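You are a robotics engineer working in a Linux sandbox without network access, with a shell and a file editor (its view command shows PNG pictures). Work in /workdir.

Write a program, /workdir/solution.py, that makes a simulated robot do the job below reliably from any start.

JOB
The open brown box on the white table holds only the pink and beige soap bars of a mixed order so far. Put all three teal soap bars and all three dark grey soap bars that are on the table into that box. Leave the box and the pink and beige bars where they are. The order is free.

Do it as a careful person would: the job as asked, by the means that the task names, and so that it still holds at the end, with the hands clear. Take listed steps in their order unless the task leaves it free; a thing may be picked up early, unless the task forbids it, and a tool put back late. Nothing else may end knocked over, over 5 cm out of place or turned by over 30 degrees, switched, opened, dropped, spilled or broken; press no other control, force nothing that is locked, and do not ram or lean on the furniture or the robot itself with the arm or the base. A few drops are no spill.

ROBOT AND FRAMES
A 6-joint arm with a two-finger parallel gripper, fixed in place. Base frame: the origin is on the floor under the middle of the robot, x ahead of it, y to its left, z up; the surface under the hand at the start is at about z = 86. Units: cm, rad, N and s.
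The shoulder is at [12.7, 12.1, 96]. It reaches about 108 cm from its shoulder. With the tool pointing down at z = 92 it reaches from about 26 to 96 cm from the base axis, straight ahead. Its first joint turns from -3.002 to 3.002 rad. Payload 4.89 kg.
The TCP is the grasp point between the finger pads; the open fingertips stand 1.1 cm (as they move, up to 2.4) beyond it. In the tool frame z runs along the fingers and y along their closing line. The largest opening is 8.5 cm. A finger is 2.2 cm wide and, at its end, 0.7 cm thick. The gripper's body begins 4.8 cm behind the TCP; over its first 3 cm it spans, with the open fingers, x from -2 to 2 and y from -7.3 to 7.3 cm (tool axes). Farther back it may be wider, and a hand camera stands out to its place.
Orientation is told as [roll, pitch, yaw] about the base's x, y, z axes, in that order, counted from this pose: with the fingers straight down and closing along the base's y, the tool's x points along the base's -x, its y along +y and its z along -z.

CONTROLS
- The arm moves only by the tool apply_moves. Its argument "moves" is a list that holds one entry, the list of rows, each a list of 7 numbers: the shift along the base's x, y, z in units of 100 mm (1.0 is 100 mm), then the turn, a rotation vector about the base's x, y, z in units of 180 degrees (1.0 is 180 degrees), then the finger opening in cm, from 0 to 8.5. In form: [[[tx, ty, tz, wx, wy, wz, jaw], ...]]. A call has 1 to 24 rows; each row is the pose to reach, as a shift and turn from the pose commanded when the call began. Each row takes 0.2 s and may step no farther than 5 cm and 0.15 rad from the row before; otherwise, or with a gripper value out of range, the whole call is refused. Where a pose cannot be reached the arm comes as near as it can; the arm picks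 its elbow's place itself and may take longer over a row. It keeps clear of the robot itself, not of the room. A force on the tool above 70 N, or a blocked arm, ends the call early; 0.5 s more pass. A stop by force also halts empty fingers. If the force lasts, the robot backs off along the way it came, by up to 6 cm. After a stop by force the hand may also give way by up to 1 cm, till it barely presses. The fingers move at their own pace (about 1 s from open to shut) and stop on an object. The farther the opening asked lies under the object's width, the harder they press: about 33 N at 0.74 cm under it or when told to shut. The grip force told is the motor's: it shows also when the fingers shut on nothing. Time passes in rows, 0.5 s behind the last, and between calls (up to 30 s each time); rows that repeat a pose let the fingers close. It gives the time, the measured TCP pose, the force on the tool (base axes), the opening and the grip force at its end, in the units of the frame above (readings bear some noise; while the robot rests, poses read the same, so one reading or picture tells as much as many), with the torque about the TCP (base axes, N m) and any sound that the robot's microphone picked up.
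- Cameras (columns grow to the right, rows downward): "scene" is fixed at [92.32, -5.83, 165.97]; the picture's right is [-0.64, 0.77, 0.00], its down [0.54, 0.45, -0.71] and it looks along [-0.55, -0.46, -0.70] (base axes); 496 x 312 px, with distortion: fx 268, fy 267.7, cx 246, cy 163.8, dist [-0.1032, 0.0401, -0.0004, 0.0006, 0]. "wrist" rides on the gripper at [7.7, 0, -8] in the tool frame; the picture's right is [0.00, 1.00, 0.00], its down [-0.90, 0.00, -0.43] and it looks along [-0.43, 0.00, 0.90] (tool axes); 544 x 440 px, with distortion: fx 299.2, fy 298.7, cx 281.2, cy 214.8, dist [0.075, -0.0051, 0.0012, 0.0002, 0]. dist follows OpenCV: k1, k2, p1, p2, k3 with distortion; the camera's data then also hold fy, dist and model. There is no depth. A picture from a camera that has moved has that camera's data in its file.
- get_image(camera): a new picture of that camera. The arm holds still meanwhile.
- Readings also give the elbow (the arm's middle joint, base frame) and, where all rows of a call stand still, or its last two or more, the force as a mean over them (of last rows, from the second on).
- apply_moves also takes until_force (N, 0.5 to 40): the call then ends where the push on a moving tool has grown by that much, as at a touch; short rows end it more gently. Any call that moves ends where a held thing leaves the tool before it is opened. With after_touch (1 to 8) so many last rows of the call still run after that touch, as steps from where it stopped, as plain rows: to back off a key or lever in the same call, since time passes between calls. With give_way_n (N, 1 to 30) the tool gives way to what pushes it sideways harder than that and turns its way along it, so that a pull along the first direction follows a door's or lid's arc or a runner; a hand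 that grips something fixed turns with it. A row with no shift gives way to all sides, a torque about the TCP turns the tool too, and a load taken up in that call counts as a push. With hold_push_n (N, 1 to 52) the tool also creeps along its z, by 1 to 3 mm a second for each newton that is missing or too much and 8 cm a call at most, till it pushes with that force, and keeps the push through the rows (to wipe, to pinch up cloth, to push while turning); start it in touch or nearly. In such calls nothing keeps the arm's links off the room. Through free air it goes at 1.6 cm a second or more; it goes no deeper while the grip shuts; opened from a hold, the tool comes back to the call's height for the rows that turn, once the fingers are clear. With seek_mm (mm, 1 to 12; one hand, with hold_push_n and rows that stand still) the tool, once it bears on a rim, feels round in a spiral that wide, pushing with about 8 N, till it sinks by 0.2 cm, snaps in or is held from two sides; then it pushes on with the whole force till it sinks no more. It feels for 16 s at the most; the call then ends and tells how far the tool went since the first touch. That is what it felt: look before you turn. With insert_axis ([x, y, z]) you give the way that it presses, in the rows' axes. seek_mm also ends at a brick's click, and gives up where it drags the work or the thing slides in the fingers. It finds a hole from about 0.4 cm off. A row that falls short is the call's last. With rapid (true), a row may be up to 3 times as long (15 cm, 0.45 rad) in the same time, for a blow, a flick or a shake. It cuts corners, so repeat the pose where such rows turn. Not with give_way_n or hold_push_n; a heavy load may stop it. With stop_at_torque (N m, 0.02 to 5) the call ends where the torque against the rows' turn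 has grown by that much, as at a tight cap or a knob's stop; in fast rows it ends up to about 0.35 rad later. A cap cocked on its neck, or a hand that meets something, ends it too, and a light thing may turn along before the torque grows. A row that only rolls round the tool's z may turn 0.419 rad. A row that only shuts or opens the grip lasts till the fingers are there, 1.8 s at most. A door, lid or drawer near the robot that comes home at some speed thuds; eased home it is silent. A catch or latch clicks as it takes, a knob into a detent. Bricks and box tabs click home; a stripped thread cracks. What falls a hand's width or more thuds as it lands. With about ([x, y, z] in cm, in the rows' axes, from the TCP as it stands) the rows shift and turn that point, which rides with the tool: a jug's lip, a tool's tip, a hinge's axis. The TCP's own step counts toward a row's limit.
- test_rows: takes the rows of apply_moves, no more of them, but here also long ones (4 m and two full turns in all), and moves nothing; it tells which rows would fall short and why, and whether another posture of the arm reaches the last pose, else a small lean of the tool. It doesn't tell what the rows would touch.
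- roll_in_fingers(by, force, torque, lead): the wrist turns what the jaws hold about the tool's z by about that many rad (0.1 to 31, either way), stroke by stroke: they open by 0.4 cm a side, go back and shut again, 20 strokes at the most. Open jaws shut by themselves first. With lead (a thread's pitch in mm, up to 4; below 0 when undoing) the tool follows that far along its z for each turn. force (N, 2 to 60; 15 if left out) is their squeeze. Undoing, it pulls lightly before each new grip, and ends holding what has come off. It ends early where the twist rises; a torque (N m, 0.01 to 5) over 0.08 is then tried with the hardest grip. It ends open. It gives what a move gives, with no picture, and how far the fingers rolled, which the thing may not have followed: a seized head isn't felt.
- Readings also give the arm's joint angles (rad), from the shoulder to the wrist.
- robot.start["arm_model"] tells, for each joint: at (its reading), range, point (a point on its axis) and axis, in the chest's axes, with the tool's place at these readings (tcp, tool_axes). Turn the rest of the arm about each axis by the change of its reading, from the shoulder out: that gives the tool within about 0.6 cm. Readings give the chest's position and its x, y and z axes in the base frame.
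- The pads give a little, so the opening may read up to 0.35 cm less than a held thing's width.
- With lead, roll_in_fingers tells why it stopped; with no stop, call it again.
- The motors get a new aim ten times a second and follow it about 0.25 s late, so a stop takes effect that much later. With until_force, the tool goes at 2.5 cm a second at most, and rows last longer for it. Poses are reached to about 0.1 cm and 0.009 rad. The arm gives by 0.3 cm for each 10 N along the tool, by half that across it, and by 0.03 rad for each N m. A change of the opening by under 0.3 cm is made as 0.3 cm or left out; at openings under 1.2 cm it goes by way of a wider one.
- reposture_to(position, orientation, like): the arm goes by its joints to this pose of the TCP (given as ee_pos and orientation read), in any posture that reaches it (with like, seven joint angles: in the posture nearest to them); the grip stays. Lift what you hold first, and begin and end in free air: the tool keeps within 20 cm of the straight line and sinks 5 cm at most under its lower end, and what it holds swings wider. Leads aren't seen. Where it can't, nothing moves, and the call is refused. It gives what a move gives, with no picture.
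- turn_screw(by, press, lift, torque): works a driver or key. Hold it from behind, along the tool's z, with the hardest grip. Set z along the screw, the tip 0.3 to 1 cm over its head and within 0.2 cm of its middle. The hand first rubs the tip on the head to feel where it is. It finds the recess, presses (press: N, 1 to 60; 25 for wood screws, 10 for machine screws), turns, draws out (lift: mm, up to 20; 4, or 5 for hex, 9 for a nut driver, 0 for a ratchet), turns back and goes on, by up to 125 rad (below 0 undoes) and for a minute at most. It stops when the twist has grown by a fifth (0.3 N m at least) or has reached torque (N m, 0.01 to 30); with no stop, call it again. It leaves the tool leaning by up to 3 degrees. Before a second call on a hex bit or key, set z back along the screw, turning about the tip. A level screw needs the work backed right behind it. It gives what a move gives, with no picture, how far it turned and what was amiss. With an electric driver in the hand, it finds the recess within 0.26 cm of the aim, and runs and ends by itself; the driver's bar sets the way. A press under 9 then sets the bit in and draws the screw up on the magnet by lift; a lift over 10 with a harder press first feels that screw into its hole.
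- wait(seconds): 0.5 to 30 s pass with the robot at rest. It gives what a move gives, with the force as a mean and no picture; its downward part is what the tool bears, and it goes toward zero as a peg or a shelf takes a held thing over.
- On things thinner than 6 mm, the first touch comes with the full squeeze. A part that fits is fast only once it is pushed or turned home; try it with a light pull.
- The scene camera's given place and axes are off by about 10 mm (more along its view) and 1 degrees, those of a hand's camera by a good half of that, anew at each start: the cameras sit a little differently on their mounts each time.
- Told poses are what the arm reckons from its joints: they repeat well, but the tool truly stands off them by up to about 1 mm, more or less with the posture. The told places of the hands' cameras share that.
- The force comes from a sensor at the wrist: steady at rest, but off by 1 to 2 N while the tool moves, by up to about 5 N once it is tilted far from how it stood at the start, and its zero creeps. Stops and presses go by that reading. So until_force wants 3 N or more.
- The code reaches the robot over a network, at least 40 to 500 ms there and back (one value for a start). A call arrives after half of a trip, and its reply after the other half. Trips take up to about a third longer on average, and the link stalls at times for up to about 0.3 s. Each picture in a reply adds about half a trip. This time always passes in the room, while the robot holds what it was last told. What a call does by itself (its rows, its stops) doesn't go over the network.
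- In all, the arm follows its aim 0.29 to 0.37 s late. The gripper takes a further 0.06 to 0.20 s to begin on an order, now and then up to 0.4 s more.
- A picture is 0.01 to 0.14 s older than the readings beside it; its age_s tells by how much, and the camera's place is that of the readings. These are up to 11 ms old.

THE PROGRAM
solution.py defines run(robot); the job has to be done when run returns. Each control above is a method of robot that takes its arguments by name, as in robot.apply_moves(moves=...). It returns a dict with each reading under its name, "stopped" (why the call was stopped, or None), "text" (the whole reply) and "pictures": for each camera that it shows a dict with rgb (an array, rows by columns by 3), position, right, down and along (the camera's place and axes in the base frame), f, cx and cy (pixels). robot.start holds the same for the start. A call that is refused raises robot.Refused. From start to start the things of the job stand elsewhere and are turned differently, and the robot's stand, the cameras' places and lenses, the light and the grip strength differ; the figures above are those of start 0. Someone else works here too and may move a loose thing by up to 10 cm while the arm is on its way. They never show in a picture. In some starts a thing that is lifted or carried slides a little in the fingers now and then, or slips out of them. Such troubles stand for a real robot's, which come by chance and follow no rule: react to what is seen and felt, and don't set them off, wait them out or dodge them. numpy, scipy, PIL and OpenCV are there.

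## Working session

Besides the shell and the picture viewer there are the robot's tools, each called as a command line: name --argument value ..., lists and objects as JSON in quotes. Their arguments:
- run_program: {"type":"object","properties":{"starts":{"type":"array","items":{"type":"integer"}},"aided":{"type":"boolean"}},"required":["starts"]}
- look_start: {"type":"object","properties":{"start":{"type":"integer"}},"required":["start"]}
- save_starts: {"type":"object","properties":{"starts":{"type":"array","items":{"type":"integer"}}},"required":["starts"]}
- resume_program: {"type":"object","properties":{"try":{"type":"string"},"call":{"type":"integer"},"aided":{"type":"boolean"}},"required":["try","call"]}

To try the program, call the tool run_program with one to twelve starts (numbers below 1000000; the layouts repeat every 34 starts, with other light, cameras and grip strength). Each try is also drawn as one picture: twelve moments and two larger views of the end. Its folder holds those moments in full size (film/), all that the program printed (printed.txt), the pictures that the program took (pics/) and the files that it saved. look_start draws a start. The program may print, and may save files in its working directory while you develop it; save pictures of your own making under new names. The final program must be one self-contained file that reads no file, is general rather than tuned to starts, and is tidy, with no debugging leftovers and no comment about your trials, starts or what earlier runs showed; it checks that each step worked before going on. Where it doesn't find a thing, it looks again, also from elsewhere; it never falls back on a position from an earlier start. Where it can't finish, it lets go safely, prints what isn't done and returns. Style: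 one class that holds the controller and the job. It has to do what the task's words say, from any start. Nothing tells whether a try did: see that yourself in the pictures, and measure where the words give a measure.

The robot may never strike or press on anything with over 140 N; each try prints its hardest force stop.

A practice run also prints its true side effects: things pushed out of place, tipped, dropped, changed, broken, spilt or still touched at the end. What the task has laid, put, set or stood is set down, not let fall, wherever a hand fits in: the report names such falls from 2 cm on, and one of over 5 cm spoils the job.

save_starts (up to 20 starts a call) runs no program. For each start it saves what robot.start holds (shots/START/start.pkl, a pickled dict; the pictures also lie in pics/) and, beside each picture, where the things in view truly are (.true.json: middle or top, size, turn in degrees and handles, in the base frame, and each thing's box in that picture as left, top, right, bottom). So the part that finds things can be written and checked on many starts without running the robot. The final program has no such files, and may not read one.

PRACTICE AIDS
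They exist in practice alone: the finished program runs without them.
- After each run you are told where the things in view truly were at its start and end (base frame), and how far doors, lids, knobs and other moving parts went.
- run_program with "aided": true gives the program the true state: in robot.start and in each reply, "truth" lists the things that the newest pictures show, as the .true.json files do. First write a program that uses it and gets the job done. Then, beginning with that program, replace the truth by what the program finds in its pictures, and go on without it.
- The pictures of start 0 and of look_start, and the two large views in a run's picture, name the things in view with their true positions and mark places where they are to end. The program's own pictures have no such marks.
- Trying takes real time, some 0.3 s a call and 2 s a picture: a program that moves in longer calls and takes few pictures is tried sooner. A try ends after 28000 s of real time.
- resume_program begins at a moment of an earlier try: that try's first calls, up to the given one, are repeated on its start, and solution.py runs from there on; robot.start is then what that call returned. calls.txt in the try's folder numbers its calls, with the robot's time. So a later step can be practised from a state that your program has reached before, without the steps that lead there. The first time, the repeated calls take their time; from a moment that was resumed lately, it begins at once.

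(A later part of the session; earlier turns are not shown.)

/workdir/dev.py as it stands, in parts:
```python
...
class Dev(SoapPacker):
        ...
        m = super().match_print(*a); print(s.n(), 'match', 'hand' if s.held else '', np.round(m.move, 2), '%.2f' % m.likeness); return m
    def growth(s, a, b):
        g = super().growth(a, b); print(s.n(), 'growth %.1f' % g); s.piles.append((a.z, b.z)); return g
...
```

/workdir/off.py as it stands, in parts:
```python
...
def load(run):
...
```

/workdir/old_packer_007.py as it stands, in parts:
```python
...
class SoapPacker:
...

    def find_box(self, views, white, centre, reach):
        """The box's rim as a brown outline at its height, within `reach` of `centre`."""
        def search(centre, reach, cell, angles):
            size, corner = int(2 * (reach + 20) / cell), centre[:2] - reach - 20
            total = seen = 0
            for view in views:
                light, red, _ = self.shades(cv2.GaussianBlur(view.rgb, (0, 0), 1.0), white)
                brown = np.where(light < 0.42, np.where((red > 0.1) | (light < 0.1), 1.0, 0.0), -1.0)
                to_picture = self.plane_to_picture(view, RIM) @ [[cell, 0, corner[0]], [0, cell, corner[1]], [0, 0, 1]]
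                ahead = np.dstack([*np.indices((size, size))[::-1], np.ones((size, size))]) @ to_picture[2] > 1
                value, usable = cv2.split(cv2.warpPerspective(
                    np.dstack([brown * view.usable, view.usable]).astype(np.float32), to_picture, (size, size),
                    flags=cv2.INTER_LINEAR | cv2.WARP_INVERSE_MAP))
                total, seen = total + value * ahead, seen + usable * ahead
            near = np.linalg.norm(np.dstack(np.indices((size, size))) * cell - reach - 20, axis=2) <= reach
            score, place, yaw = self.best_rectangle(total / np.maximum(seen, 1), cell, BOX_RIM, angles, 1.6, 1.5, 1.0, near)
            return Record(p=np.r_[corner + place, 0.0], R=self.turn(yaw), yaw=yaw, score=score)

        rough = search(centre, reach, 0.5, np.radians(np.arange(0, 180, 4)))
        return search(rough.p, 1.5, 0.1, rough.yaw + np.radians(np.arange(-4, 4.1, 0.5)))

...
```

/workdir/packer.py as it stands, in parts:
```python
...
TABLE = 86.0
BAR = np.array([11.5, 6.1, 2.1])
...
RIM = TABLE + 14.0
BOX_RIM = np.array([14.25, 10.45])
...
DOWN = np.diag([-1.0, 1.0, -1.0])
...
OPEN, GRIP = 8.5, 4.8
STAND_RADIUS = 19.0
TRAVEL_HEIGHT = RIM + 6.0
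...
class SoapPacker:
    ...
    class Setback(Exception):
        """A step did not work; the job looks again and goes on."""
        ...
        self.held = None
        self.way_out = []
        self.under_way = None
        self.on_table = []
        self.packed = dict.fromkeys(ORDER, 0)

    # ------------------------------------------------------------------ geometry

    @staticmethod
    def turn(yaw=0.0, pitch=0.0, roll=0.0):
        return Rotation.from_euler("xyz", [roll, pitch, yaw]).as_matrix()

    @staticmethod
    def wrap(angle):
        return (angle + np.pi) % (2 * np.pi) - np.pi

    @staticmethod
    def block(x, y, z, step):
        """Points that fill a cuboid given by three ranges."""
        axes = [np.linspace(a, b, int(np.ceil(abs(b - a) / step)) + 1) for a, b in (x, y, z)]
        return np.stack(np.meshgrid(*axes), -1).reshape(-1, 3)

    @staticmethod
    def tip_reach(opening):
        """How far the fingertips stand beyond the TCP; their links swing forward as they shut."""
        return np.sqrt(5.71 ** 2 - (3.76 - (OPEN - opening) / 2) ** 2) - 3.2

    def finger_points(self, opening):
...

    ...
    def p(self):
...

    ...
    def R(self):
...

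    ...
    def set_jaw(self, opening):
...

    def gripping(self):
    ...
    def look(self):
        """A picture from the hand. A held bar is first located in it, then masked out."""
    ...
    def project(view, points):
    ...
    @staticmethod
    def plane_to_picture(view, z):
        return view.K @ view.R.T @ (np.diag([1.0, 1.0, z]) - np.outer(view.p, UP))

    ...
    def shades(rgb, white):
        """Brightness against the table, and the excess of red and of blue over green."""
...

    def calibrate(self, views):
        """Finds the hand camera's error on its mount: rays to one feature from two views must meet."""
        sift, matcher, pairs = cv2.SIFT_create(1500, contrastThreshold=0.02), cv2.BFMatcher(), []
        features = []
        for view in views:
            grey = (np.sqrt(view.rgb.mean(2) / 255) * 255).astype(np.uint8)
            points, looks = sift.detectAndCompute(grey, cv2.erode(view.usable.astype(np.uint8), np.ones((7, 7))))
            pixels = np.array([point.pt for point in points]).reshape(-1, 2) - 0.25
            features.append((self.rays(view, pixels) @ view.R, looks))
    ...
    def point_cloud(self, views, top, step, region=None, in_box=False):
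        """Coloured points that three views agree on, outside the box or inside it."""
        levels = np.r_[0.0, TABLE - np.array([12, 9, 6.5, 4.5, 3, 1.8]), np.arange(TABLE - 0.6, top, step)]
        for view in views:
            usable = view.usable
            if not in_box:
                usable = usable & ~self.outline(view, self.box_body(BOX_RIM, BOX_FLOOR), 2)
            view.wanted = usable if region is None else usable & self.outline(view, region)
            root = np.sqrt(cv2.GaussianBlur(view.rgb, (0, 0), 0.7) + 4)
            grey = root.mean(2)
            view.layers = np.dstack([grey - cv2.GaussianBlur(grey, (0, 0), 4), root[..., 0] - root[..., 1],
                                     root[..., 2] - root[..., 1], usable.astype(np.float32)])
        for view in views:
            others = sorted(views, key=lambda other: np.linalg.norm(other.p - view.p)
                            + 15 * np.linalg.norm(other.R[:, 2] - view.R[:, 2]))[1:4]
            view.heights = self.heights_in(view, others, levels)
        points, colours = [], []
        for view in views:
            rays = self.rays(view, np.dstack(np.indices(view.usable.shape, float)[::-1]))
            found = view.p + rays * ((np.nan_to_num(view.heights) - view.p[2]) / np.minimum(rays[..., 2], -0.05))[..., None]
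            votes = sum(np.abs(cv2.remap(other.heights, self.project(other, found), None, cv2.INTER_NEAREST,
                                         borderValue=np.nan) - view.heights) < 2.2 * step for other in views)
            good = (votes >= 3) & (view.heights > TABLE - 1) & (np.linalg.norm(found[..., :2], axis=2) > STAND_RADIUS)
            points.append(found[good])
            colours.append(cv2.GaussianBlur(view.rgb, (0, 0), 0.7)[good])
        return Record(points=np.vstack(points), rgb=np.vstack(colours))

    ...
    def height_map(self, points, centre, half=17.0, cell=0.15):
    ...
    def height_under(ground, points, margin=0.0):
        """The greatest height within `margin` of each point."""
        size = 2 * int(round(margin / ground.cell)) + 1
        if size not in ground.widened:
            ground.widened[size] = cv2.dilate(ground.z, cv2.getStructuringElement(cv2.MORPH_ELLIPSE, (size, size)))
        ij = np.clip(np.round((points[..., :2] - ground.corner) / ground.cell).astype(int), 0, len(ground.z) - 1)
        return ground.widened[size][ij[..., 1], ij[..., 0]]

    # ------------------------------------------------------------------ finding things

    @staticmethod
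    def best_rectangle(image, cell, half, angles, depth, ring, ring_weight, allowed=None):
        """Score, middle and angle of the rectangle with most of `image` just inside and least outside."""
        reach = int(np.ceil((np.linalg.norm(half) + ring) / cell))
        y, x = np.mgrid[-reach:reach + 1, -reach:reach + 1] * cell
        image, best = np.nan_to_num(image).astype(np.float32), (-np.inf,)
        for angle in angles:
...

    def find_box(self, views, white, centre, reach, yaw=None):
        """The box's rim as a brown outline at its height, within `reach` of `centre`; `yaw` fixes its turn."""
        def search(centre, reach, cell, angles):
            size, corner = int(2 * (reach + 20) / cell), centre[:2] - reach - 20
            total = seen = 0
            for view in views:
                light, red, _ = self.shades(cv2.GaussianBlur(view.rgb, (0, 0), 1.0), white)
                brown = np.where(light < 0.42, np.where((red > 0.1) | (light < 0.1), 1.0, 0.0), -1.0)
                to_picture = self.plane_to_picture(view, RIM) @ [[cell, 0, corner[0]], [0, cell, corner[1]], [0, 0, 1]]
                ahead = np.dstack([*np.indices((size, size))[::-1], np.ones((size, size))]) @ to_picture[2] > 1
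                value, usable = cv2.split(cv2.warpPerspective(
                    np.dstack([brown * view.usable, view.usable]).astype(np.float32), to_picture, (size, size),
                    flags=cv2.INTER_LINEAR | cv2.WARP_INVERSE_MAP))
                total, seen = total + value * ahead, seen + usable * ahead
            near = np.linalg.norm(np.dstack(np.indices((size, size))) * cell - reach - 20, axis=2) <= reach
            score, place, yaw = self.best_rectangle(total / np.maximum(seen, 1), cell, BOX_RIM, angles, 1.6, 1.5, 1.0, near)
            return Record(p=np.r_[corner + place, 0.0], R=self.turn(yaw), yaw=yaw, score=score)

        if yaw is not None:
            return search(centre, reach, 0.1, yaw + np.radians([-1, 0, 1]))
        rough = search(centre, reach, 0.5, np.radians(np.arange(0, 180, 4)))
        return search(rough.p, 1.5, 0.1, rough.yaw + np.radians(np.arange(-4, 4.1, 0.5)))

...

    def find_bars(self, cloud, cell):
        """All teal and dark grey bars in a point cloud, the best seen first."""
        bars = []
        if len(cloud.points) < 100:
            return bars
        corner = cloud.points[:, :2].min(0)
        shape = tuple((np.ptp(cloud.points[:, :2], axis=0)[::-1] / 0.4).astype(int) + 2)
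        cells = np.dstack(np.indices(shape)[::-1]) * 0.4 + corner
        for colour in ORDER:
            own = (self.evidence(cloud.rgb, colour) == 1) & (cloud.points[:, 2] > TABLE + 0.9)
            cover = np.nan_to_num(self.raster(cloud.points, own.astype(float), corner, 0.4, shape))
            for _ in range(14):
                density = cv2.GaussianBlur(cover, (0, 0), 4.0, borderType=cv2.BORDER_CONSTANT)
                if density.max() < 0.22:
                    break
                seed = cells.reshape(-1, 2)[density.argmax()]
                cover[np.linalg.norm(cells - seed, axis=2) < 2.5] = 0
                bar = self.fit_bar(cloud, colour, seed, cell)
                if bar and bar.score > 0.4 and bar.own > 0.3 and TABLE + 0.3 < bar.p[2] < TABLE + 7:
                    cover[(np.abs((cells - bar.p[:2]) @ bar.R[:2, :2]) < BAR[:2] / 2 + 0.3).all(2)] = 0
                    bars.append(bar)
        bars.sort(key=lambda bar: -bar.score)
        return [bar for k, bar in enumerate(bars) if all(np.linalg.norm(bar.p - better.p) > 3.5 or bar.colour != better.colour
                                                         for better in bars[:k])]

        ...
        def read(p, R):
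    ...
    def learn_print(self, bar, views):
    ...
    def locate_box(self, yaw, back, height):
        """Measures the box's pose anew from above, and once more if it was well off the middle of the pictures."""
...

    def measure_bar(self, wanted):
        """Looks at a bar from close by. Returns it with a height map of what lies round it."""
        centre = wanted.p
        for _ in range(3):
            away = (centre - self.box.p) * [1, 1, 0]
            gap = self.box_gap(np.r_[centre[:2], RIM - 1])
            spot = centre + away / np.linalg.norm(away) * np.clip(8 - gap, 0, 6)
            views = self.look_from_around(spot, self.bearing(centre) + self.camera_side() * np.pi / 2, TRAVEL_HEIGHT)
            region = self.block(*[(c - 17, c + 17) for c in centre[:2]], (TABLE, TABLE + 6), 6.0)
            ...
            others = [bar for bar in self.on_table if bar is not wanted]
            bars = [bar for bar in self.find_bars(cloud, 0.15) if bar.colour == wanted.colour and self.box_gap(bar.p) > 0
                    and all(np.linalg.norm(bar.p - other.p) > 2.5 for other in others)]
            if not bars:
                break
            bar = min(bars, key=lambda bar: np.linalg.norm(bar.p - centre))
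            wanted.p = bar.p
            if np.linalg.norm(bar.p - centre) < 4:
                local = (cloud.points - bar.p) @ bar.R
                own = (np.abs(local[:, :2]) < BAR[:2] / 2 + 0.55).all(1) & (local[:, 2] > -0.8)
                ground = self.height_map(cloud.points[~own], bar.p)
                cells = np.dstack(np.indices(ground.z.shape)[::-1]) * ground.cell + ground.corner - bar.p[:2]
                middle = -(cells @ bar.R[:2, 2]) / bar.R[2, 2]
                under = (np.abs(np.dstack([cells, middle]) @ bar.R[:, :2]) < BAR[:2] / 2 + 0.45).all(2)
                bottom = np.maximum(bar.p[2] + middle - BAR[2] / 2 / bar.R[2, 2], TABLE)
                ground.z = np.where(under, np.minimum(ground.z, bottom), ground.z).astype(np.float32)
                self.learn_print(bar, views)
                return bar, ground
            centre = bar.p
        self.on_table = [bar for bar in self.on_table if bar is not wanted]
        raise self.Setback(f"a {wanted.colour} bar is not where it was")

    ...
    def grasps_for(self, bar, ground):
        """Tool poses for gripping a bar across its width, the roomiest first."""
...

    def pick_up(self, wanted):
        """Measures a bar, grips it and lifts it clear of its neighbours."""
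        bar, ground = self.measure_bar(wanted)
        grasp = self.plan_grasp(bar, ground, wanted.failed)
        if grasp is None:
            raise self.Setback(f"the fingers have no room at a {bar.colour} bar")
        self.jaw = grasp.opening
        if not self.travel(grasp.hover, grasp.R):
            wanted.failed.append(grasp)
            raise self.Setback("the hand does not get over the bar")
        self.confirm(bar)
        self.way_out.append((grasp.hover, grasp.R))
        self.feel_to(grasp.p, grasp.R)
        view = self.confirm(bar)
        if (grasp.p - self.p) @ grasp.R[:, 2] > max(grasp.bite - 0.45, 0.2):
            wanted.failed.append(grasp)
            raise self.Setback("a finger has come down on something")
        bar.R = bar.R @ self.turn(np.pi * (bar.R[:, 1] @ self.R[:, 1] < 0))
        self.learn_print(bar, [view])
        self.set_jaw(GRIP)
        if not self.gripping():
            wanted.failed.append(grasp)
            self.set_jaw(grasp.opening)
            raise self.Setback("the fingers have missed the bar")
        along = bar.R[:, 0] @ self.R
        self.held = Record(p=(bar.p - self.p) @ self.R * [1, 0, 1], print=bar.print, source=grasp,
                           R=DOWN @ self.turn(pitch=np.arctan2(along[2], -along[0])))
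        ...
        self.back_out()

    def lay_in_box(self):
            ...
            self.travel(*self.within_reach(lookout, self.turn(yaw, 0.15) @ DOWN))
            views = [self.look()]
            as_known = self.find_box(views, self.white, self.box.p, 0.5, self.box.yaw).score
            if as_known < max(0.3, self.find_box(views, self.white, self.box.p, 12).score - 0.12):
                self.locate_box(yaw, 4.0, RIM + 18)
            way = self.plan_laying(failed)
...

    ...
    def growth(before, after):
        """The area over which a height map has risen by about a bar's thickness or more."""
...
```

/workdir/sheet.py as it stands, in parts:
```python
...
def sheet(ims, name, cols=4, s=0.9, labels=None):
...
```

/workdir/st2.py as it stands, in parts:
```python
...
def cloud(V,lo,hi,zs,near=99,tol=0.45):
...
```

run_program --starts '[3,19,23,12,5,30]' --aided true

```text
start 3: the program ran to its end; ended at 58 s after 48 calls; force stops 0; side effects: none; picture: runs/009_start3/film.png
truly, at the start (base frame, cm): soap bar middle [35.6, -76.5, 87.0], turned 48.0 degrees; storage box middle [18.4, -60.8, 93.0], turned -135.0 degrees; soap bar middle [28.4, -40.0, 87.0], turned -20.0 degrees; soap bar middle [56.3, -47.0, 89.1], turned -167.0 degrees; soap bar middle [61.9, -52.4, 89.1], turned 23.0 degrees; soap bar middle [73.0, -44.6, 89.1], turned 160.0 degrees; soap bar middle [65.9, -60.3, 88.6], turned 167.0 degrees; left box-two latch middle [28.9, -50.3, 98.2], turned to 170.0 degrees (shut 0.0, open 170.0); right box-two latch middle [7.9, -71.3, 98.2], turned to 170.0 degrees (shut 0.0, open 170.0); soap bar middle [20.1, -54.2, 87.3], turned -135.0 degrees; soap bar middle [11.8, -62.5, 87.3], turned -135.0 degrees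; soap bar middle [25.0, -59.1, 87.3], turned -135.0 degrees; soap bar middle [16.7, -67.4, 87.3], turned -135.0 degrees
truly, at the end (base frame, cm): 
truly, parts that move: left box-two latch turns from 0 (shut) to 170 (open) degrees: 170 at the start, 170 to 170 on the way, 170 at the end; right box-two latch turns from 0 (shut) to 170 (open) degrees: 170 at the start, 170 to 170 on the way, 170 at the end
[1 0s] box 1 [ 20.03 -61.1 ] 47.5 score 1.59
   [33] t=38.7 [3.85, -48.12, 119.99] [0.7, 0.3, 0.2] 8.51 ["out of reach, approached as far as the arm can: row 3 (row 3: the arm would meet the robot's body; short by 2.6 cm and 0.052 rad)"]
[48 58s] mount [ 0.   -0.02  0.83] [-1.02 -0.5   0.02] white [141. 145. 150.]
[48 58s] box 16 [ 18.73 -60.62] 44.5 score 1.68
[48 58s]   bar teal [ 61.93 -52.35  89.16] rpy [ 1. -0. 25.] s=0.96 own=0.80 con=1.44
[48 58s]   bar teal [ 56.45 -46.96  89.19] rpy [-1.  1. 14.] s=0.92 own=0.76 con=1.52
[48 58s]   bar teal [ 73.12 -44.59  89.16] rpy [  1.   0. 160.] s=0.85 own=0.64 con=1.58
[48 58s]   bar dark grey [ 65.4  -60.17  88.7 ] rpy [ 21.  -7. 164.] s=0.81 own=0.63 con=1.95
[48 58s]   bar dark grey [ 35.93 -76.78  87.05] rpy [ 1. -1. 45.] s=0.75 own=0.52 con=2.34
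[48 58s]   bar dark grey [ 28.66 -40.1   87.06] rpy [ -0.  -1. 160.] s=0.72 own=0.50 con=2.42
[48 58s]   bar dark grey [ -7.03 -17.2   92.34] rpy [ -89.  -81. -174.] s=0.41 own=1.00 con=1.69
Not done: 3 teal bar(s) not seen to be in the box.
Not done: 3 dark grey bar(s) not seen to be in the box.
cpu 18.491612679

start 19: the program ran to its end; ended at 65 s after 48 calls; force stops 0; side effects: none; picture: runs/009_start19/film.png
truly, at the start (base frame, cm): soap bar middle [53.7, -65.5, 87.0], turned 30.0 degrees; storage box middle [27.7, -57.4, 93.0], turned 12.0 degrees; soap bar middle [32.3, -25.1, 87.0], turned -3.0 degrees; soap bar middle [66.9, -43.5, 89.1], turned -167.0 degrees; soap bar middle [72.5, -48.9, 89.1], turned 23.0 degrees; soap bar middle [83.6, -41.1, 89.1], turned 160.0 degrees; soap bar middle [76.5, -56.8, 88.6], turned 167.0 degrees; right box-two latch middle [42.3, -54.4, 98.2], turned to 170.0 degrees (shut 0.0, open 170.0)
truly, at the end (base frame, cm): 
truly, parts that move: right box-two latch turns from 0 (shut) to 170 (open) degrees: 170 at the start, 170 to 170 on the way, 170 at the end; left box-two latch turns from 0 (shut) to 170 (open) degrees: 170 at the start, 170 to 170 on the way, 170 at the end
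[1 0s] box 1 [ 28.57 -55.38] 10.5 score 1.15
[48 65s] mount [-0.51  0.1  -0.65] [ 0.13 -0.24  0.02] white [141. 141. 138.]
[48 65s] box 16 [ 27.72 -57.29] 11.5 score 1.58
[48 65s]   bar teal [ 72.49 -48.73  89.12] rpy [ 2. -1. 25.] s=0.96 own=0.82 con=1.43
[48 65s]   bar teal [ 66.63 -43.27  89.08] rpy [-3. -2. 11.] s=0.92 own=0.82 con=1.47
[48 65s]   bar dark grey [ 75.51 -56.51  88.7 ] rpy [ 20.  -7. 169.] s=0.86 own=0.75 con=2.02
[48 65s]   bar dark grey [ 54.04 -65.6   87.04] rpy [ 0. -0. 30.] s=0.82 own=0.64 con=2.34
[48 65s]   bar teal [ 83.39 -41.13  89.06] rpy [ -0.  -0. 160.] s=0.80 own=0.63 con=1.78
[48 65s]   bar dark grey [ 32.57 -25.23  86.97] rpy [  1.  -0. 176.] s=0.74 own=0.50 con=2.37
Not done: 3 teal bar(s) not seen to be in the box.
Not done: 3 dark grey bar(s) not seen to be in the box.
cpu 18.882250251

start 23: the program ran to its end; ended at 54 s after 48 calls; force stops 0; side effects: none; picture: runs/009_start23/film.png
truly, at the start (base frame, cm): soap bar middle [45.0, -75.9, 87.0], turned 158.0 degrees; storage box middle [25.5, -60.8, 93.0], turned -135.0 degrees; soap bar middle [26.8, -35.3, 87.0], turned 28.0 degrees; soap bar middle [63.3, -47.0, 89.1], turned -167.0 degrees; soap bar middle [68.9, -52.4, 89.1], turned 23.0 degrees; soap bar middle [80.1, -44.6, 89.1], turned 160.0 degrees; soap bar middle [72.9, -60.3, 88.6], turned 167.0 degrees; left box-two latch middle [36.0, -50.3, 98.2], turned to 170.0 degrees (shut 0.0, open 170.0)
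truly, at the end (base frame, cm): 
truly, parts that move: left box-two latch turns from 0 (shut) to 170 (open) degrees: 170 at the start, 170 to 170 on the way, 170 at the end; right box-two latch turns from 0 (shut) to 170 (open) degrees: 170 at the start, 170 to 170 on the way, 170 at the end
[1 0s] box 1 [ 25.1  -60.19] 44.0 score 1.45
[48 54s] mount [ 0.09  0.46 -0.64] [-0.36  0.65  0.02] white [135. 145. 149.]
[48 54s] box 16 [ 25.63 -60.49] 44.5 score 1.60
[48 54s]   bar teal [ 69.22 -52.31  89.09] rpy [ 3. -1. 25.] s=0.96 own=0.81 con=1.41
[48 54s]   bar teal [ 63.32 -46.79  88.92] rpy [-8.  0. 11.] s=0.92 own=0.83 con=1.50
[48 54s]   bar teal [ 79.83 -44.36  89.17] rpy [  1.   1. 160.] s=0.85 own=0.67 con=1.60
[48 54s]   bar dark grey [ 72.58 -60.22  88.71] rpy [ 19.  -7. 166.] s=0.78 own=0.63 con=2.00
[48 54s]   bar dark grey [ 27.52 -34.68  86.85] rpy [ 2.  1. 29.] s=0.76 own=0.45 con=2.19
[48 54s]   bar dark grey [ 45.68 -76.43  87.03] rpy [ -1.  -0. 157.] s=0.76 own=0.53 con=2.33
[48 54s]   bar dark grey [ -7.35 -16.97  92.18] rpy [-49. -86. 146.] s=0.40 own=0.99 con=1.42
Not done: 3 teal bar(s) not seen to be in the box.
Not done: 3 dark grey bar(s) not seen to be in the box.
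cpu 17.292467774

start 12: the program ran to its end; ended at 72 s after 48 calls; force stops 0; side effects: none; picture: runs/009_start12/film.png
truly, at the start (base frame, cm): soap bar middle [37.8, -68.4, 87.0], turned 1.0 degrees; storage box middle [18.4, -53.7, 93.0], turned -135.0 degrees; soap bar middle [16.6, -23.6, 87.0], turned -150.0 degrees; soap bar middle [56.3, -39.9, 89.1], turned -167.0 degrees; soap bar middle [61.9, -45.4, 89.1], turned 23.0 degrees; soap bar middle [73.0, -37.5, 89.1], turned 160.0 degrees; soap bar middle [65.9, -53.2, 88.6], turned 167.0 degrees; left box-two latch middle [28.9, -43.2, 98.2], turned to 170.0 degrees (shut 0.0, open 170.0); soap bar middle [20.1, -47.1, 87.3], turned -135.0 degrees
truly, at the end (base frame, cm): 
truly, parts that move: left box-two latch turns from 0 (shut) to 170 (open) degrees: 170 at the start, 170 to 170 on the way, 170 at the end; right box-two latch turns from 0 (shut) to 170 (open) degrees: 170 at the start, 170 to 170 on the way, 170 at the end
[1 0s] box 1 [ 19.83 -53.27] 44.5 score 1.53
[48 72s] mount [0.4  0.24 0.94] [-0.55  0.26  0.34] white [142. 142. 142.]
[48 72s] box 16 [ 18.52 -53.77] 44.5 score 1.69
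[48 72s]   bar teal [ 56.22 -40.01  89.18] rpy [-2. -1. 14.] s=0.99 own=0.78 con=1.69
[48 72s]   bar teal [ 61.81 -45.59  89.16] rpy [ 1.  0. 25.] s=0.98 own=0.78 con=1.54
[48 72s]   bar teal [ 72.88 -37.55  89.11] rpy [  1.  -0. 160.] s=0.85 own=0.67 con=1.63
[48 72s]   bar dark grey [ 65.49 -53.34  88.63] rpy [ 20.  -8. 168.] s=0.83 own=0.68 con=2.11
[48 72s]   bar dark grey [ 38.05 -68.71  87.06] rpy [  0.   1. 175.] s=0.82 own=0.63 con=2.65
[48 72s]   bar dark grey [ 16.11 -23.66  87.06] rpy [ 1.  1. 30.] s=0.77 own=0.48 con=2.56
Not done: 3 teal bar(s) not seen to be in the box.
Not done: 3 dark grey bar(s) not seen to be in the box.
cpu 19.117312656

start 5: the program ran to its end; ended at 61 s after 48 calls; force stops 0; side effects: none; picture: runs/009_start5/film.png
truly, at the start (base frame, cm): 
truly, at the end (base frame, cm): 
truly, parts that move: left box-two latch turns from 0 (shut) to 170 (open) degrees: 170 at the start, 170 to 170 on the way, 170 at the end; right box-two latch turns from 0 (shut) to 170 (open) degrees: 170 at the start, 170 to 170 on the way, 170 at the end
[1 0s] box 1 [ 30.   -60.95] 47.0 score 1.16
[48 60s] mount [-0.02  0.31  0.12] [-0.34  0.03  0.02] white [157. 162. 160.]
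[48 60s] box 16 [ 29.12 -57.15] 44.5 score 1.69
[48 60s]   bar teal [ 72.48 -49.13  89.16] rpy [ 3. -0. 25.] s=0.98 own=0.83 con=1.42
[48 60s]   bar teal [ 66.88 -43.49  89.12] rpy [-4. -1. 11.] s=0.97 own=0.82 con=1.48
[48 60s]   bar teal [ 83.55 -40.99  89.2 ] rpy [  1.   0. 160.] s=0.86 own=0.68 con=1.66
[48 60s]   bar dark grey [ 75.77 -56.52  88.76] rpy [ 20.  -8. 167.] s=0.84 own=0.68 con=2.08
[48 60s]   bar dark grey [ 44.41 -75.37  87.17] rpy [ 0. -1. 89.] s=0.78 own=0.61 con=2.67
[48 60s]   bar dark grey [ 29.64 -31.69  87.17] rpy [ 0.  1. 54.] s=0.68 own=0.52 con=2.66
Not done: 3 teal bar(s) not seen to be in the box.
Not done: 3 dark grey bar(s) not seen to be in the box.
cpu 18.470619944

start 30: the program ran to its end; ended at 58 s after 48 calls; force stops 0; side effects: none; picture: runs/009_start30/film.png
truly, at the start (base frame, cm): soap bar middle [45.8, -74.4, 87.0], turned 38.0 degrees; storage box middle [25.5, -60.8, 93.0], turned -135.0 degrees; soap bar middle [33.3, -34.3, 87.0], turned 171.0 degrees; soap bar middle [63.3, -47.0, 89.1], turned -167.0 degrees; soap bar middle [68.9, -52.4, 89.1], turned 23.0 degrees; soap bar middle [80.1, -44.6, 89.1], turned 160.0 degrees; soap bar middle [72.9, -60.3, 88.6], turned 167.0 degrees; left box-two latch middle [36.0, -50.3, 98.2], turned to 170.0 degrees (shut 0.0, open 170.0); soap bar middle [27.1, -54.2, 87.3], turned -135.0 degrees; right box-two latch middle [15.0, -71.3, 98.2], turned to 170.0 degrees (shut 0.0, open 170.0); soap bar middle [32.1, -59.1, 87.3], turned -135.0 degrees; soap bar middle [18.9, -62.5, 87.3], turned -135.0 degrees; soap bar middle [23.8, -67.4, 87.3], turned -135.0 degrees
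truly, at the end (base frame, cm): 
truly, parts that move: left box-two latch turns from 0 (shut) to 170 (open) degrees: 170 at the start, 170 to 170 on the way, 170 at the end; right box-two latch turns from 0 (shut) to 170 (open) degrees: 170 at the start, 170 to 170 on the way, 170 at the end
[1 0s] box 1 [ 25.83 -56.59] 45.5 score 1.34
[48 58s] mount [-0.35  0.08  0.16] [-0.27 -0.09 -0.96] white [149. 158. 159.]
[48 58s] box 16 [ 25.66 -60.48] 44.5 score 1.69
[48 58s]   bar teal [ 69.06 -52.18  89.14] rpy [ 2. -0. 25.] s=0.99 own=0.84 con=1.46
[48 58s]   bar teal [ 63.29 -46.63  89.15] rpy [-2. -1. 14.] s=0.97 own=0.83 con=1.51
[48 58s]   bar teal [ 79.98 -44.36  89.18] rpy [  0.   0. 160.] s=0.87 own=0.68 con=1.70
[48 58s]   bar dark grey [ 71.96 -59.85  88.75] rpy [ 21.  -7. 166.] s=0.83 own=0.69 con=2.03
[48 58s]   bar dark grey [ 45.5  -74.39  87.11] rpy [-2. -0. 40.] s=0.79 own=0.66 con=2.64
[48 58s]   bar dark grey [ 33.49 -34.52  87.05] rpy [ -2.  -0. 173.] s=0.72 own=0.54 con=2.82
[48 58s]   bar dark grey [ -7.3  -16.94  92.22] rpy [-20. -81. 117.] s=0.42 own=0.99 con=1.36
Not done: 3 teal bar(s) not seen to be in the box.
Not done: 3 dark grey bar(s) not seen to be in the box.
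cpu 18.867104716
```

```bash
cd /workdir && sed -n 12,36p runs/008_start8/printed.txt | cut -c1-200; sed -n 84,94p runs/008_start8/printed.txt | cut -c1-200; python3 - <<'EOF'
from off import *
L,s,view,state,pics=load('008_start8')
for i,(n,kw,r) in enumerate(L['calls']):
    if n=='apply_moves' and abs(kw['moves'][0][0][6]-4.8)<0.01 and len(kw['moves'][0])==3 and kw['moves'][0][0][:6]==[0]*6:
        print(i+1,r['ee_pos'],r['width'],r['gripper_force'],r['force'],r['ft_torque'],'|',[ (L['calls'][k][2]['width'],L['calls'][k][2]['gripper_force'],L['calls'][k][2]['force']) for k in (i+1,)])
ids=[57,243,273,300,325,329]
ids=[pics(i,1)[0] for i in ids]
sheet([L['calls'][i-1][2]['pictures']['wrist']['rgb'][...,::-1].copy() for i in ids],'tmp/a.png',3,1.1,ids)
EOF
```

```text
[51 72s]   bar teal [ 65.61 -41.73  89.12] rpy [ 0. -0. 22.] s=0.98 own=0.85
[51 72s]   bar teal [ 59.85 -36.27  89.09] rpy [-0. -0. 12.] s=0.97 own=0.84
[51 72s]   bar dark grey [ 69.7  -49.43  88.49] rpy [ 20.  -7. 161.] s=0.83 own=0.78
[51 72s]   bar teal [ 76.58 -33.75  89.1 ] rpy [  1.  -0. 160.] s=0.68 own=0.59
[52 72s] GRASP teal [ 67.3 -41.2  90.6] in bar [ 1.78 -0.15  1.49] rpy [0.11 0.14 0.4 ] open 8.40 bite 0.55 cost 0.97 gap 20.9  2.0s
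[55 86s] match  [0.05 0.05 0.04 0.   0.   0.01] 0.67
[57 90s] match  [0.   0.05 0.   0.   0.   0.  ] 0.61
   [59] t=93.5 [68.01, -41.37, 94.5] [-1.6, -0.8, 0.9] 4.84 ['stopped in row 4: the held thing left the tool; the commanded pose is now the measured one']
Looking again: the bar has slipped out of the fingers.
[68 104s] box 4 [ 22.06 -50.14] 45.5 score 1.64
[68 104s] growth 0.0
[76 116s]   bar teal [ 76.63 -33.96  89.14] rpy [ -0.   0. 160.] s=0.88 own=0.72
[77 116s] GRASP teal [ 76.9 -34.1  90.3] in bar [-0.28  0.    1.2 ] rpy [ 0.    0.15 -0.35] open 8.40 bite 0.85 cost 0.18 gap 32.4  2.1s
[80 131s] match  [-0.1  -0.08 -0.04  0.    0.    0.  ] 0.82
[82 135s] match  [ 0.02 -0.03  0.04  0.    0.    0.  ] 0.82
[84 140s] LAY [ 4.2  -0.2  90.75] [-0.    0.15 -0.78] gap 1.18 cost 2.47
[86 146s] match hand [-0.07  0.2   0.04  0.    0.    0.01] 0.85
[86 146s] box 1 [ 21.96 -50.04] 44.5 score 0.45
[86 146s] box 1 [ 21.96 -50.04] 44.5 score 0.45
[86 146s] LAY [ 4.   -0.27 90.72] [ 0.    0.15 -0.78] gap 1.40 cost 2.42
   [90] t=158.4 [25.1, -47.55, 90.7] [-1.0, -1.0, 1.3] 6.12 ['stopped in row 11: touch']
[100 169s] box 4 [ 22.06 -50.14] 44.5 score 1.64
[100 169s] growth 73.5
[108 180s]   bar teal [ 59.57 -36.98  89.12] rpy [ 1. -0. 22.] s=0.93 own=0.84
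[108 180s]   bar teal [ 65.38 -41.18  89.15] rpy [-2.  0. 24.] s=0.92 own=0.85
[230 406s] box 4 [ 22.06 -50.14] 45.5 score 1.65
[230 406s] growth 123.0
[238 417s]   bar dark grey [ 24.36 -19.41  87.03] rpy [  0.  -0. 153.] s=0.88 own=0.65
[239 417s] GRASP dark grey [ 25.3 -19.9  88.1] in bar [-1.    0.    1.08] rpy [-0.    0.   -0.47] open 8.40 bite 0.82 cost 0.19 gap 6.3  1.9s
[242 431s] match  [ 0.6  -0.93 -0.03  0.    0.   -0.01] 0.27
Looking again: a dark grey bar has been moved.
   [244] t=436.1 [1.61, -21.56, 105.96] [-1.7, -0.2, 0.2] 8.51 ["out of reach, approached as far as the arm can: row 7 (row 7: the arm would meet the robot's body; short by 0.4 cm and 0.0 rad)"]
   [246] t=437.1 [1.62, -21.57, 105.96] [-1.6, -0.3, 0.5] 8.51 ["out of reach, approached as far as the arm can: row 1 (row 1: the arm would meet the robot's body; short by 3.0 cm and 0.035 rad)"]
   [250] t=439.8 [1.01, -21.08, 106.01] [-1.5, -0.2, 0.7] 8.51 ["out of reach, approached as far as the arm can: row 1 (row 1: the arm would meet the robot's body; short by 1.5 cm and 0.0 rad)"]
Looking again: a dark grey bar is not where it was.
[259 452s]   bar dark grey [ 25.61 -25.01  87.07] rpy [ -0.  -0. 150.] s=0.87 own=0.66
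58 [67.39, -41.26, 91.47] 5.92 39.2 [-0.1, -1.1, 19.1] [0.56, -0.11, -0.05] | [(4.84, 0.0, [-1.6, -0.8, 0.9])]
83 [76.9, -34.01, 90.42] 6.12 39.6 [-1.1, -0.5, 1.4] [0.13, -0.19, -0.01] | [(6.12, 40.0, [-1.0, -0.2, -1.4])]
119 [57.31, -37.76, 90.79] 6.16 39.9 [-0.2, 0.5, 3.3] [0.02, -0.11, 0.04] | [(6.16, 39.9, [-0.8, 0.3, -0.9])]
151 [70.45, -49.37, 89.66] 6.07 40.1 [-0.9, 0.2, 1.8] [0.05, -0.21, 0.1] | [(6.07, 39.7, [-0.6, 0.5, -0.6])]
182 [65.73, -41.11, 90.21] 6.12 39.7 [-0.9, -0.3, 1.1] [0.09, -0.07, 0.0] | [(6.12, 40.0, [-0.8, -0.3, -1.4])]
214 [44.49, -63.75, 88.22] 6.12 39.9 [-0.5, -0.4, 0.8] [0.01, -0.15, -0.01] | [(6.12, 39.7, [-0.8, -0.2, -1.8])]
274 [23.81, -24.3, 88.14] 6.07 40.0 [-0.6, 0.1, 0.9] [0.02, -0.01, 0.01] | [(4.84, 0.1, [-1.3, 0.5, 0.2])]
301 [23.85, -24.2, 88.29] 6.07 39.5 [-0.8, 0.7, 1.0] [-0.07, -0.11, -0.01] | [(4.84, 0.0, [0.0, 0.8, -0.4])]
326 [25.46, -24.78, 88.2] 6.07 39.8 [0.0, 0.3, -0.1] [-0.09, -0.05, -0.01] | [(6.07, 39.6, [-0.6, 0.3, -2.3])]
```

View /workdir/tmp/a.png

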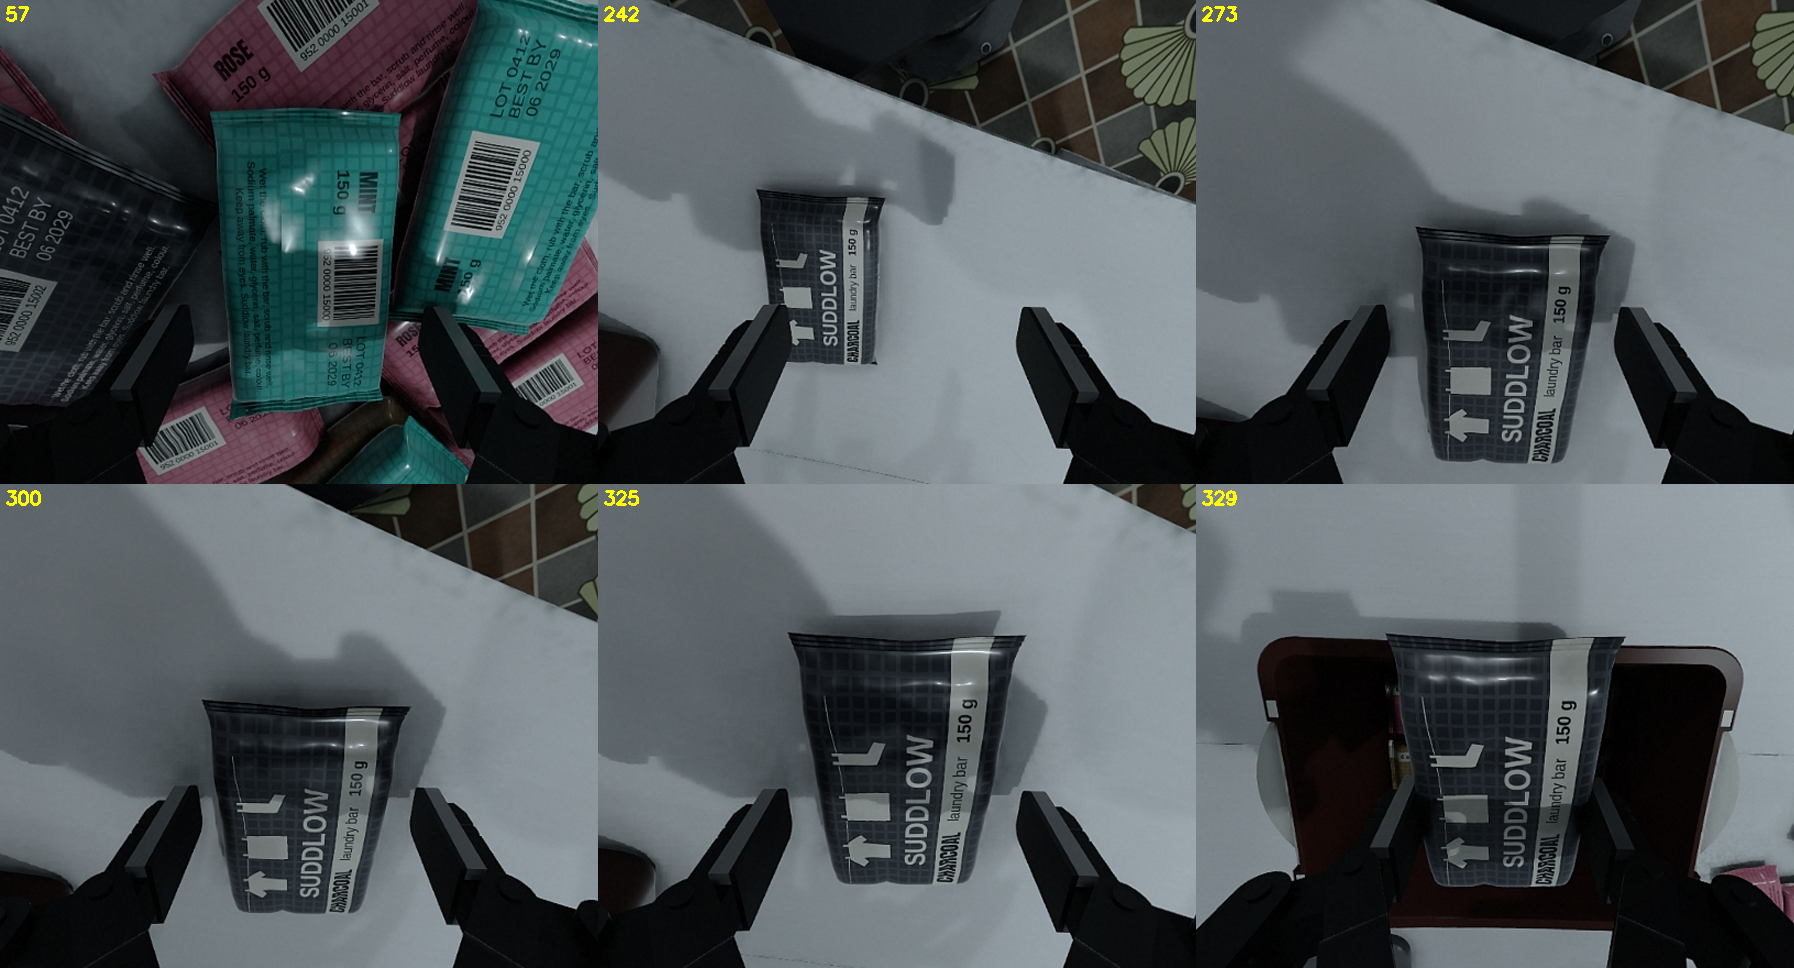

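```bash
cd /workdir && python3 - <<'EOF'
s=open('packer.py').read()
def rep(old,new,cnt=1):
    global s
    assert s.count(old)>=1, old
    s=s.replace(old,new)
def between(a,b,new):
    global s
    i=s.index(a); j=s.index(b,i) if b else len(s)
    s=s[:i]+new+s[j:]
rep('''    def calibrate(self, views):''','''    def brownness(self, view, white):
        """1 for the colour of the box, 0 for other dark things, -1 for light ones."""
        light, red, _ = self.shades(cv2.GaussianBlur(view.rgb, (0, 0), 1.0), white)
        return np.where(light < 0.42, np.where((red > 0.1) | (light < 0.1), 1.0, 0.0), -1.0)

    def calibrate(self, views):''')
rep('''                light, red, _ = self.shades(cv2.GaussianBlur(view.rgb, (0, 0), 1.0), white)
                brown = np.where(light < 0.42, np.where((red > 0.1) | (light < 0.1), 1.0, 0.0), -1.0)
                to_picture''','''                to_picture''')
rep("np.dstack([brown * view.usable, view.usable]).astype(np.float32), to_picture, (size, size),\n                    flags","np.dstack([self.brownness(view, white) * view.usable, view.usable]).astype(np.float32),\n                    to_picture, (size, size), flags")
rep("    def find_box(self, views, white, centre, reach, yaw=None):","    def find_box(self, views, white, centre, reach):")
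rep('''within `reach` of `centre`; `yaw` fixes its turn."""''','''within `reach` of `centre`."""''')
rep('''        if yaw is not None:
            return search(centre, reach, 0.1, yaw + np.radians([-1, 0, 1]))
''','')
rep('''    @staticmethod
    def face_through(''','''    def box_in_place(self, view):
        """Whether every side of the rim that the picture shows lies where it is expected."""
        brown, sides = np.where(view.usable, self.brownness(view, self.white), np.nan).astype(np.float32), []
        for axis, sign in itertools.product((0, 1), (1, -1)):
            lines = np.full((2, 40, 3), RIM)
            lines[..., axis] = sign * (BOX_RIM[axis] + np.array([[-0.7], [0.7]]))
            lines[..., 1 - axis] = np.linspace(-1, 1, 40) * (BOX_RIM[1 - axis] - 2)
            inner, outer = cv2.remap(brown, self.project(view, lines @ self.box.R.T + self.box.p), None,
                                     cv2.INTER_NEAREST, borderValue=np.nan)
            if np.isfinite(inner - outer).sum() >= 6:
                sides.append(np.nanmean(inner - outer))
        return len(sides) >= 2 and min(sides) > 0.7

    @staticmethod
    def face_through(''')
between("            views = [self.look()]\n            as_known","                self.locate_box(yaw, 4.0","            if not self.box_in_place(self.look()):\n")
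rep('''                if bar and bar.score > 0.4 and bar.own > 0.3 and TABLE + 0.3 < bar.p[2] < TABLE + 7:
''','''                if bar and self.plausible(bar):
''')
rep('''    def find_bars(self, cloud, cell):''','''    @staticmethod
    def plausible(bar):
        """Whether a fit has a bar's outline, colour and height; a dark one must also show white print."""
        return (bar.score > 0.4 and bar.own > 0.3 and TABLE + 0.3 < bar.p[2] < TABLE + 7
                and np.linalg.norm(bar.p[:2]) > STAND_RADIUS and (bar.colour == "teal" or bar.contrast > 1.5))

    def find_bars(self, cloud, cell):''')
rep(" & (np.linalg.norm(found[..., :2], axis=2) > STAND_RADIUS)","")
rep("STAND_RADIUS = 19.0","STAND_RADIUS = 21.0")
between("                local = (cloud.points - bar.p) @ bar.R\n                own =","                self.learn_print(bar, views)","")
rep('''                return bar, ground
''','''                return bar, self.ground_round(bar, cloud)
''')
rep('''    def measure_bar(self, wanted):''','''    def ground_round(self, bar, cloud):
        """A height map of what a bar lies on and among. The thin rims of the packs count as full thickness."""
        local = (cloud.points - bar.p) @ bar.R
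        own = (np.abs(local[:, :2]) < BAR[:2] / 2 + 0.55).all(1) & (local[:, 2] > -0.8)
        ground = self.height_map(cloud.points[~own], bar.p)
        cells = np.dstack(np.indices(ground.z.shape)[::-1]) * ground.cell + ground.corner - bar.p[:2]
        middle = -(cells @ bar.R[:2, 2]) / bar.R[2, 2]
        under = (np.abs(np.dstack([cells, middle]) @ bar.R[:, :2]) < BAR[:2] / 2 + 0.45).all(2)
        bottom = np.maximum(bar.p[2] + middle - BAR[2] / 2 / bar.R[2, 2], TABLE)
        z = np.where(under, np.minimum(ground.z, bottom), ground.z).astype(np.float32)
        faces = cv2.morphologyEx(z, cv2.MORPH_OPEN, self.disc(0.9, ground.cell))
        beside = cv2.dilate(faces, self.disc(1.3, ground.cell))
        ground.z = np.where(beside - z < 1.4, np.maximum(beside, z), z)
        return ground

    def measure_bar(self, wanted):''')
between("    @staticmethod\n    def height_under(","    # ------------------------------------------------------------------ finding things",'''    @staticmethod
    def disc(radius, cell):
        return cv2.getStructuringElement(cv2.MORPH_ELLIPSE, (2 * int(round(radius / cell)) + 1,) * 2)

    def height_under(self, ground, points, margin=0.0):
        """The greatest height within `margin` of each point."""
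        if margin not in ground.widened:
            ground.widened[margin] = cv2.dilate(ground.z, self.disc(margin, ground.cell))
        ij = np.clip(np.round((points[..., :2] - ground.corner) / ground.cell).astype(int), 0, len(ground.z) - 1)
        return ground.widened[margin][ij[..., 1], ij[..., 0]]

''')
between("        if (grasp.p - self.p) @ grasp.R[:, 2] > max(grasp.bite - 0.45, 0.2):","        along = bar.R[:, 0] @ self.R",'''        bar.R = bar.R @ self.turn(np.pi * (bar.R[:, 1] @ self.R[:, 1] < 0))
        self.learn_print(bar, [view])
        if self.deep_enough(grasp):
            self.set_jaw(GRIP)
        if not (self.gripping() and self.deep_enough(grasp)):
            wanted.failed.append(grasp)
            self.set_jaw(grasp.opening)
            raise self.Setback("the fingers get no proper hold of the bar")
''')
rep('''    def pick_up(self, wanted):''','''    def deep_enough(self, grasp):
        """False if a finger rests on something and holds the hand short of the grasp."""
        return (grasp.p - self.p) @ grasp.R[:, 2] < max(grasp.bite - 0.4, 0.25)

    def pick_up(self, wanted):''')
open('packer.py','w').write(s)
d=open('dev.py').read()
d=d.replace("    def growth(s, a, b):","    def box_in_place(s, v):\n        r = super().box_in_place(v); print(s.n(), 'box in place', r); return r\n    def set_jaw(s, o):\n        super().set_jaw(o); r = s.state; print(s.n(), 'jaw', round(o, 1), r['ee_pos'], r['width'], r['gripper_force'], r['force'])\n    def growth(s, a, b):")
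open('dev.py','w').write(d)
EOF
cat > t6.py <<'EOF'
from off import *
# ground maps and best grasps for the heap bars
ims=[]
for run,call in [a.split(':') for a in sys.argv[1:]]:
    L,s,view,state,pics=load(run)
    sc=[x for x in L['scans'] if x['call']>=int(call)][0]
    s.box=sc['box']; vs=[view(i) for i in sc.get('ids') or pics(sc['call'],sc['n'])]
    s.pile=Record(z=np.full((226,226),88.4,np.float32),corner=np.array([-17.,-17]),cell=0.15,widened={})
    state(sc['call'])
    c=s.point_cloud(vs,*sc['a'],**sc['k'])
    for b in s.find_bars(c,0.15)[:2]:
        g=s.ground_round(b,c)
        im=cv2.resize(cv2.applyColorMap(np.clip((g.z-85.5)*42,0,255).astype(np.uint8),cv2.COLORMAP_TURBO),None,fx=4,fy=4,interpolation=cv2.INTER_NEAREST)
        px=lambda P:((P[:,:2]-g.corner)/g.cell*4+2).astype(np.int32)
        cv2.polylines(im,[px(np.array([[1,1,0],[1,-1,0],[-1,-1,0],[-1,1,0]])*BAR/2@b.R.T+b.p)],True,(255,255,255),1)
        G=s.grasps_for(b,g)
        print(run,b.colour,np.round(b.p,1))
        for k in G[:3]: print('    ',np.round((k.p-b.p)@b.R,2),np.round(Rotation.from_matrix(k.R@DOWN).as_euler('xyz'),2),'open %.2f bite %.2f cost %.2f'%(k.opening,k.bite,k.cost))
        if G:
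            k=G[0]; f=s.finger_points(k.opening); f=f[f[:,2]>f[:,2].max()-0.1]
            for q in px(f@k.R.T+k.p): cv2.circle(im,tuple(map(int,q)),2,(0,0,0),-1)
        ims.append(im[150:-150,150:-150])
sheet(ims,'tmp/a.png',3,1)
EOF
python3 t6.py 008_start8:51 008_start21:51 007_start4:92
```

```text
008_start8 teal [ 65.6 -41.7  89.1]
     [ 3.   -0.14  1.35] [ 0.11 -0.01  0.38] open 8.40 bite 0.55 cost 1.15
     [ 2.5  -0.14  1.35] [ 0.11 -0.01  0.38] open 8.40 bite 0.55 cost 1.39
     [ 3.   -0.33  1.33] [ 0.11 -0.01  0.38] open 8.00 bite 0.55 cost 1.40
008_start8 teal [ 59.9 -36.3  89.1]
     [-3.    0.14  1.35] [ 0.1   0.   -2.93] open 8.40 bite 0.55 cost 1.44
     [-2.29  0.15  1.51] [ 0.1   0.15 -2.92] open 8.40 bite 0.53 cost 1.58
     [-1.8   0.16  1.59] [ 0.1   0.15 -2.92] open 8.40 bite 0.45 cost 1.67
008_start21 teal [ 12.7 -60.8  89.5]
007_start4 teal [ 58.3 -48.8  89.1]
     [ 2.3  -0.16  1.6 ] [0.09 0.14 0.42] open 8.40 bite 0.44 cost 2.00
     [ 1.83 -0.18  1.76] [0.09 0.14 0.42] open 8.40 bite 0.28 cost 2.39
     [ 2.8  -0.16  1.59] [0.09 0.14 0.42] open 8.40 bite 0.45 cost 2.41
007_start4 teal [ 52.7 -43.3  89.1]
     [-3.    0.14  1.35] [ 0.1   0.01 -2.91] open 8.40 bite 0.55 cost 1.80
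     [-2.3   0.16  1.57] [ 0.11  0.16 -2.9 ] open 8.40 bite 0.47 cost 1.85
     [-1.81  0.17  1.65] [ 0.11  0.16 -2.9 ] open 8.40 bite 0.39 cost 1.93
```

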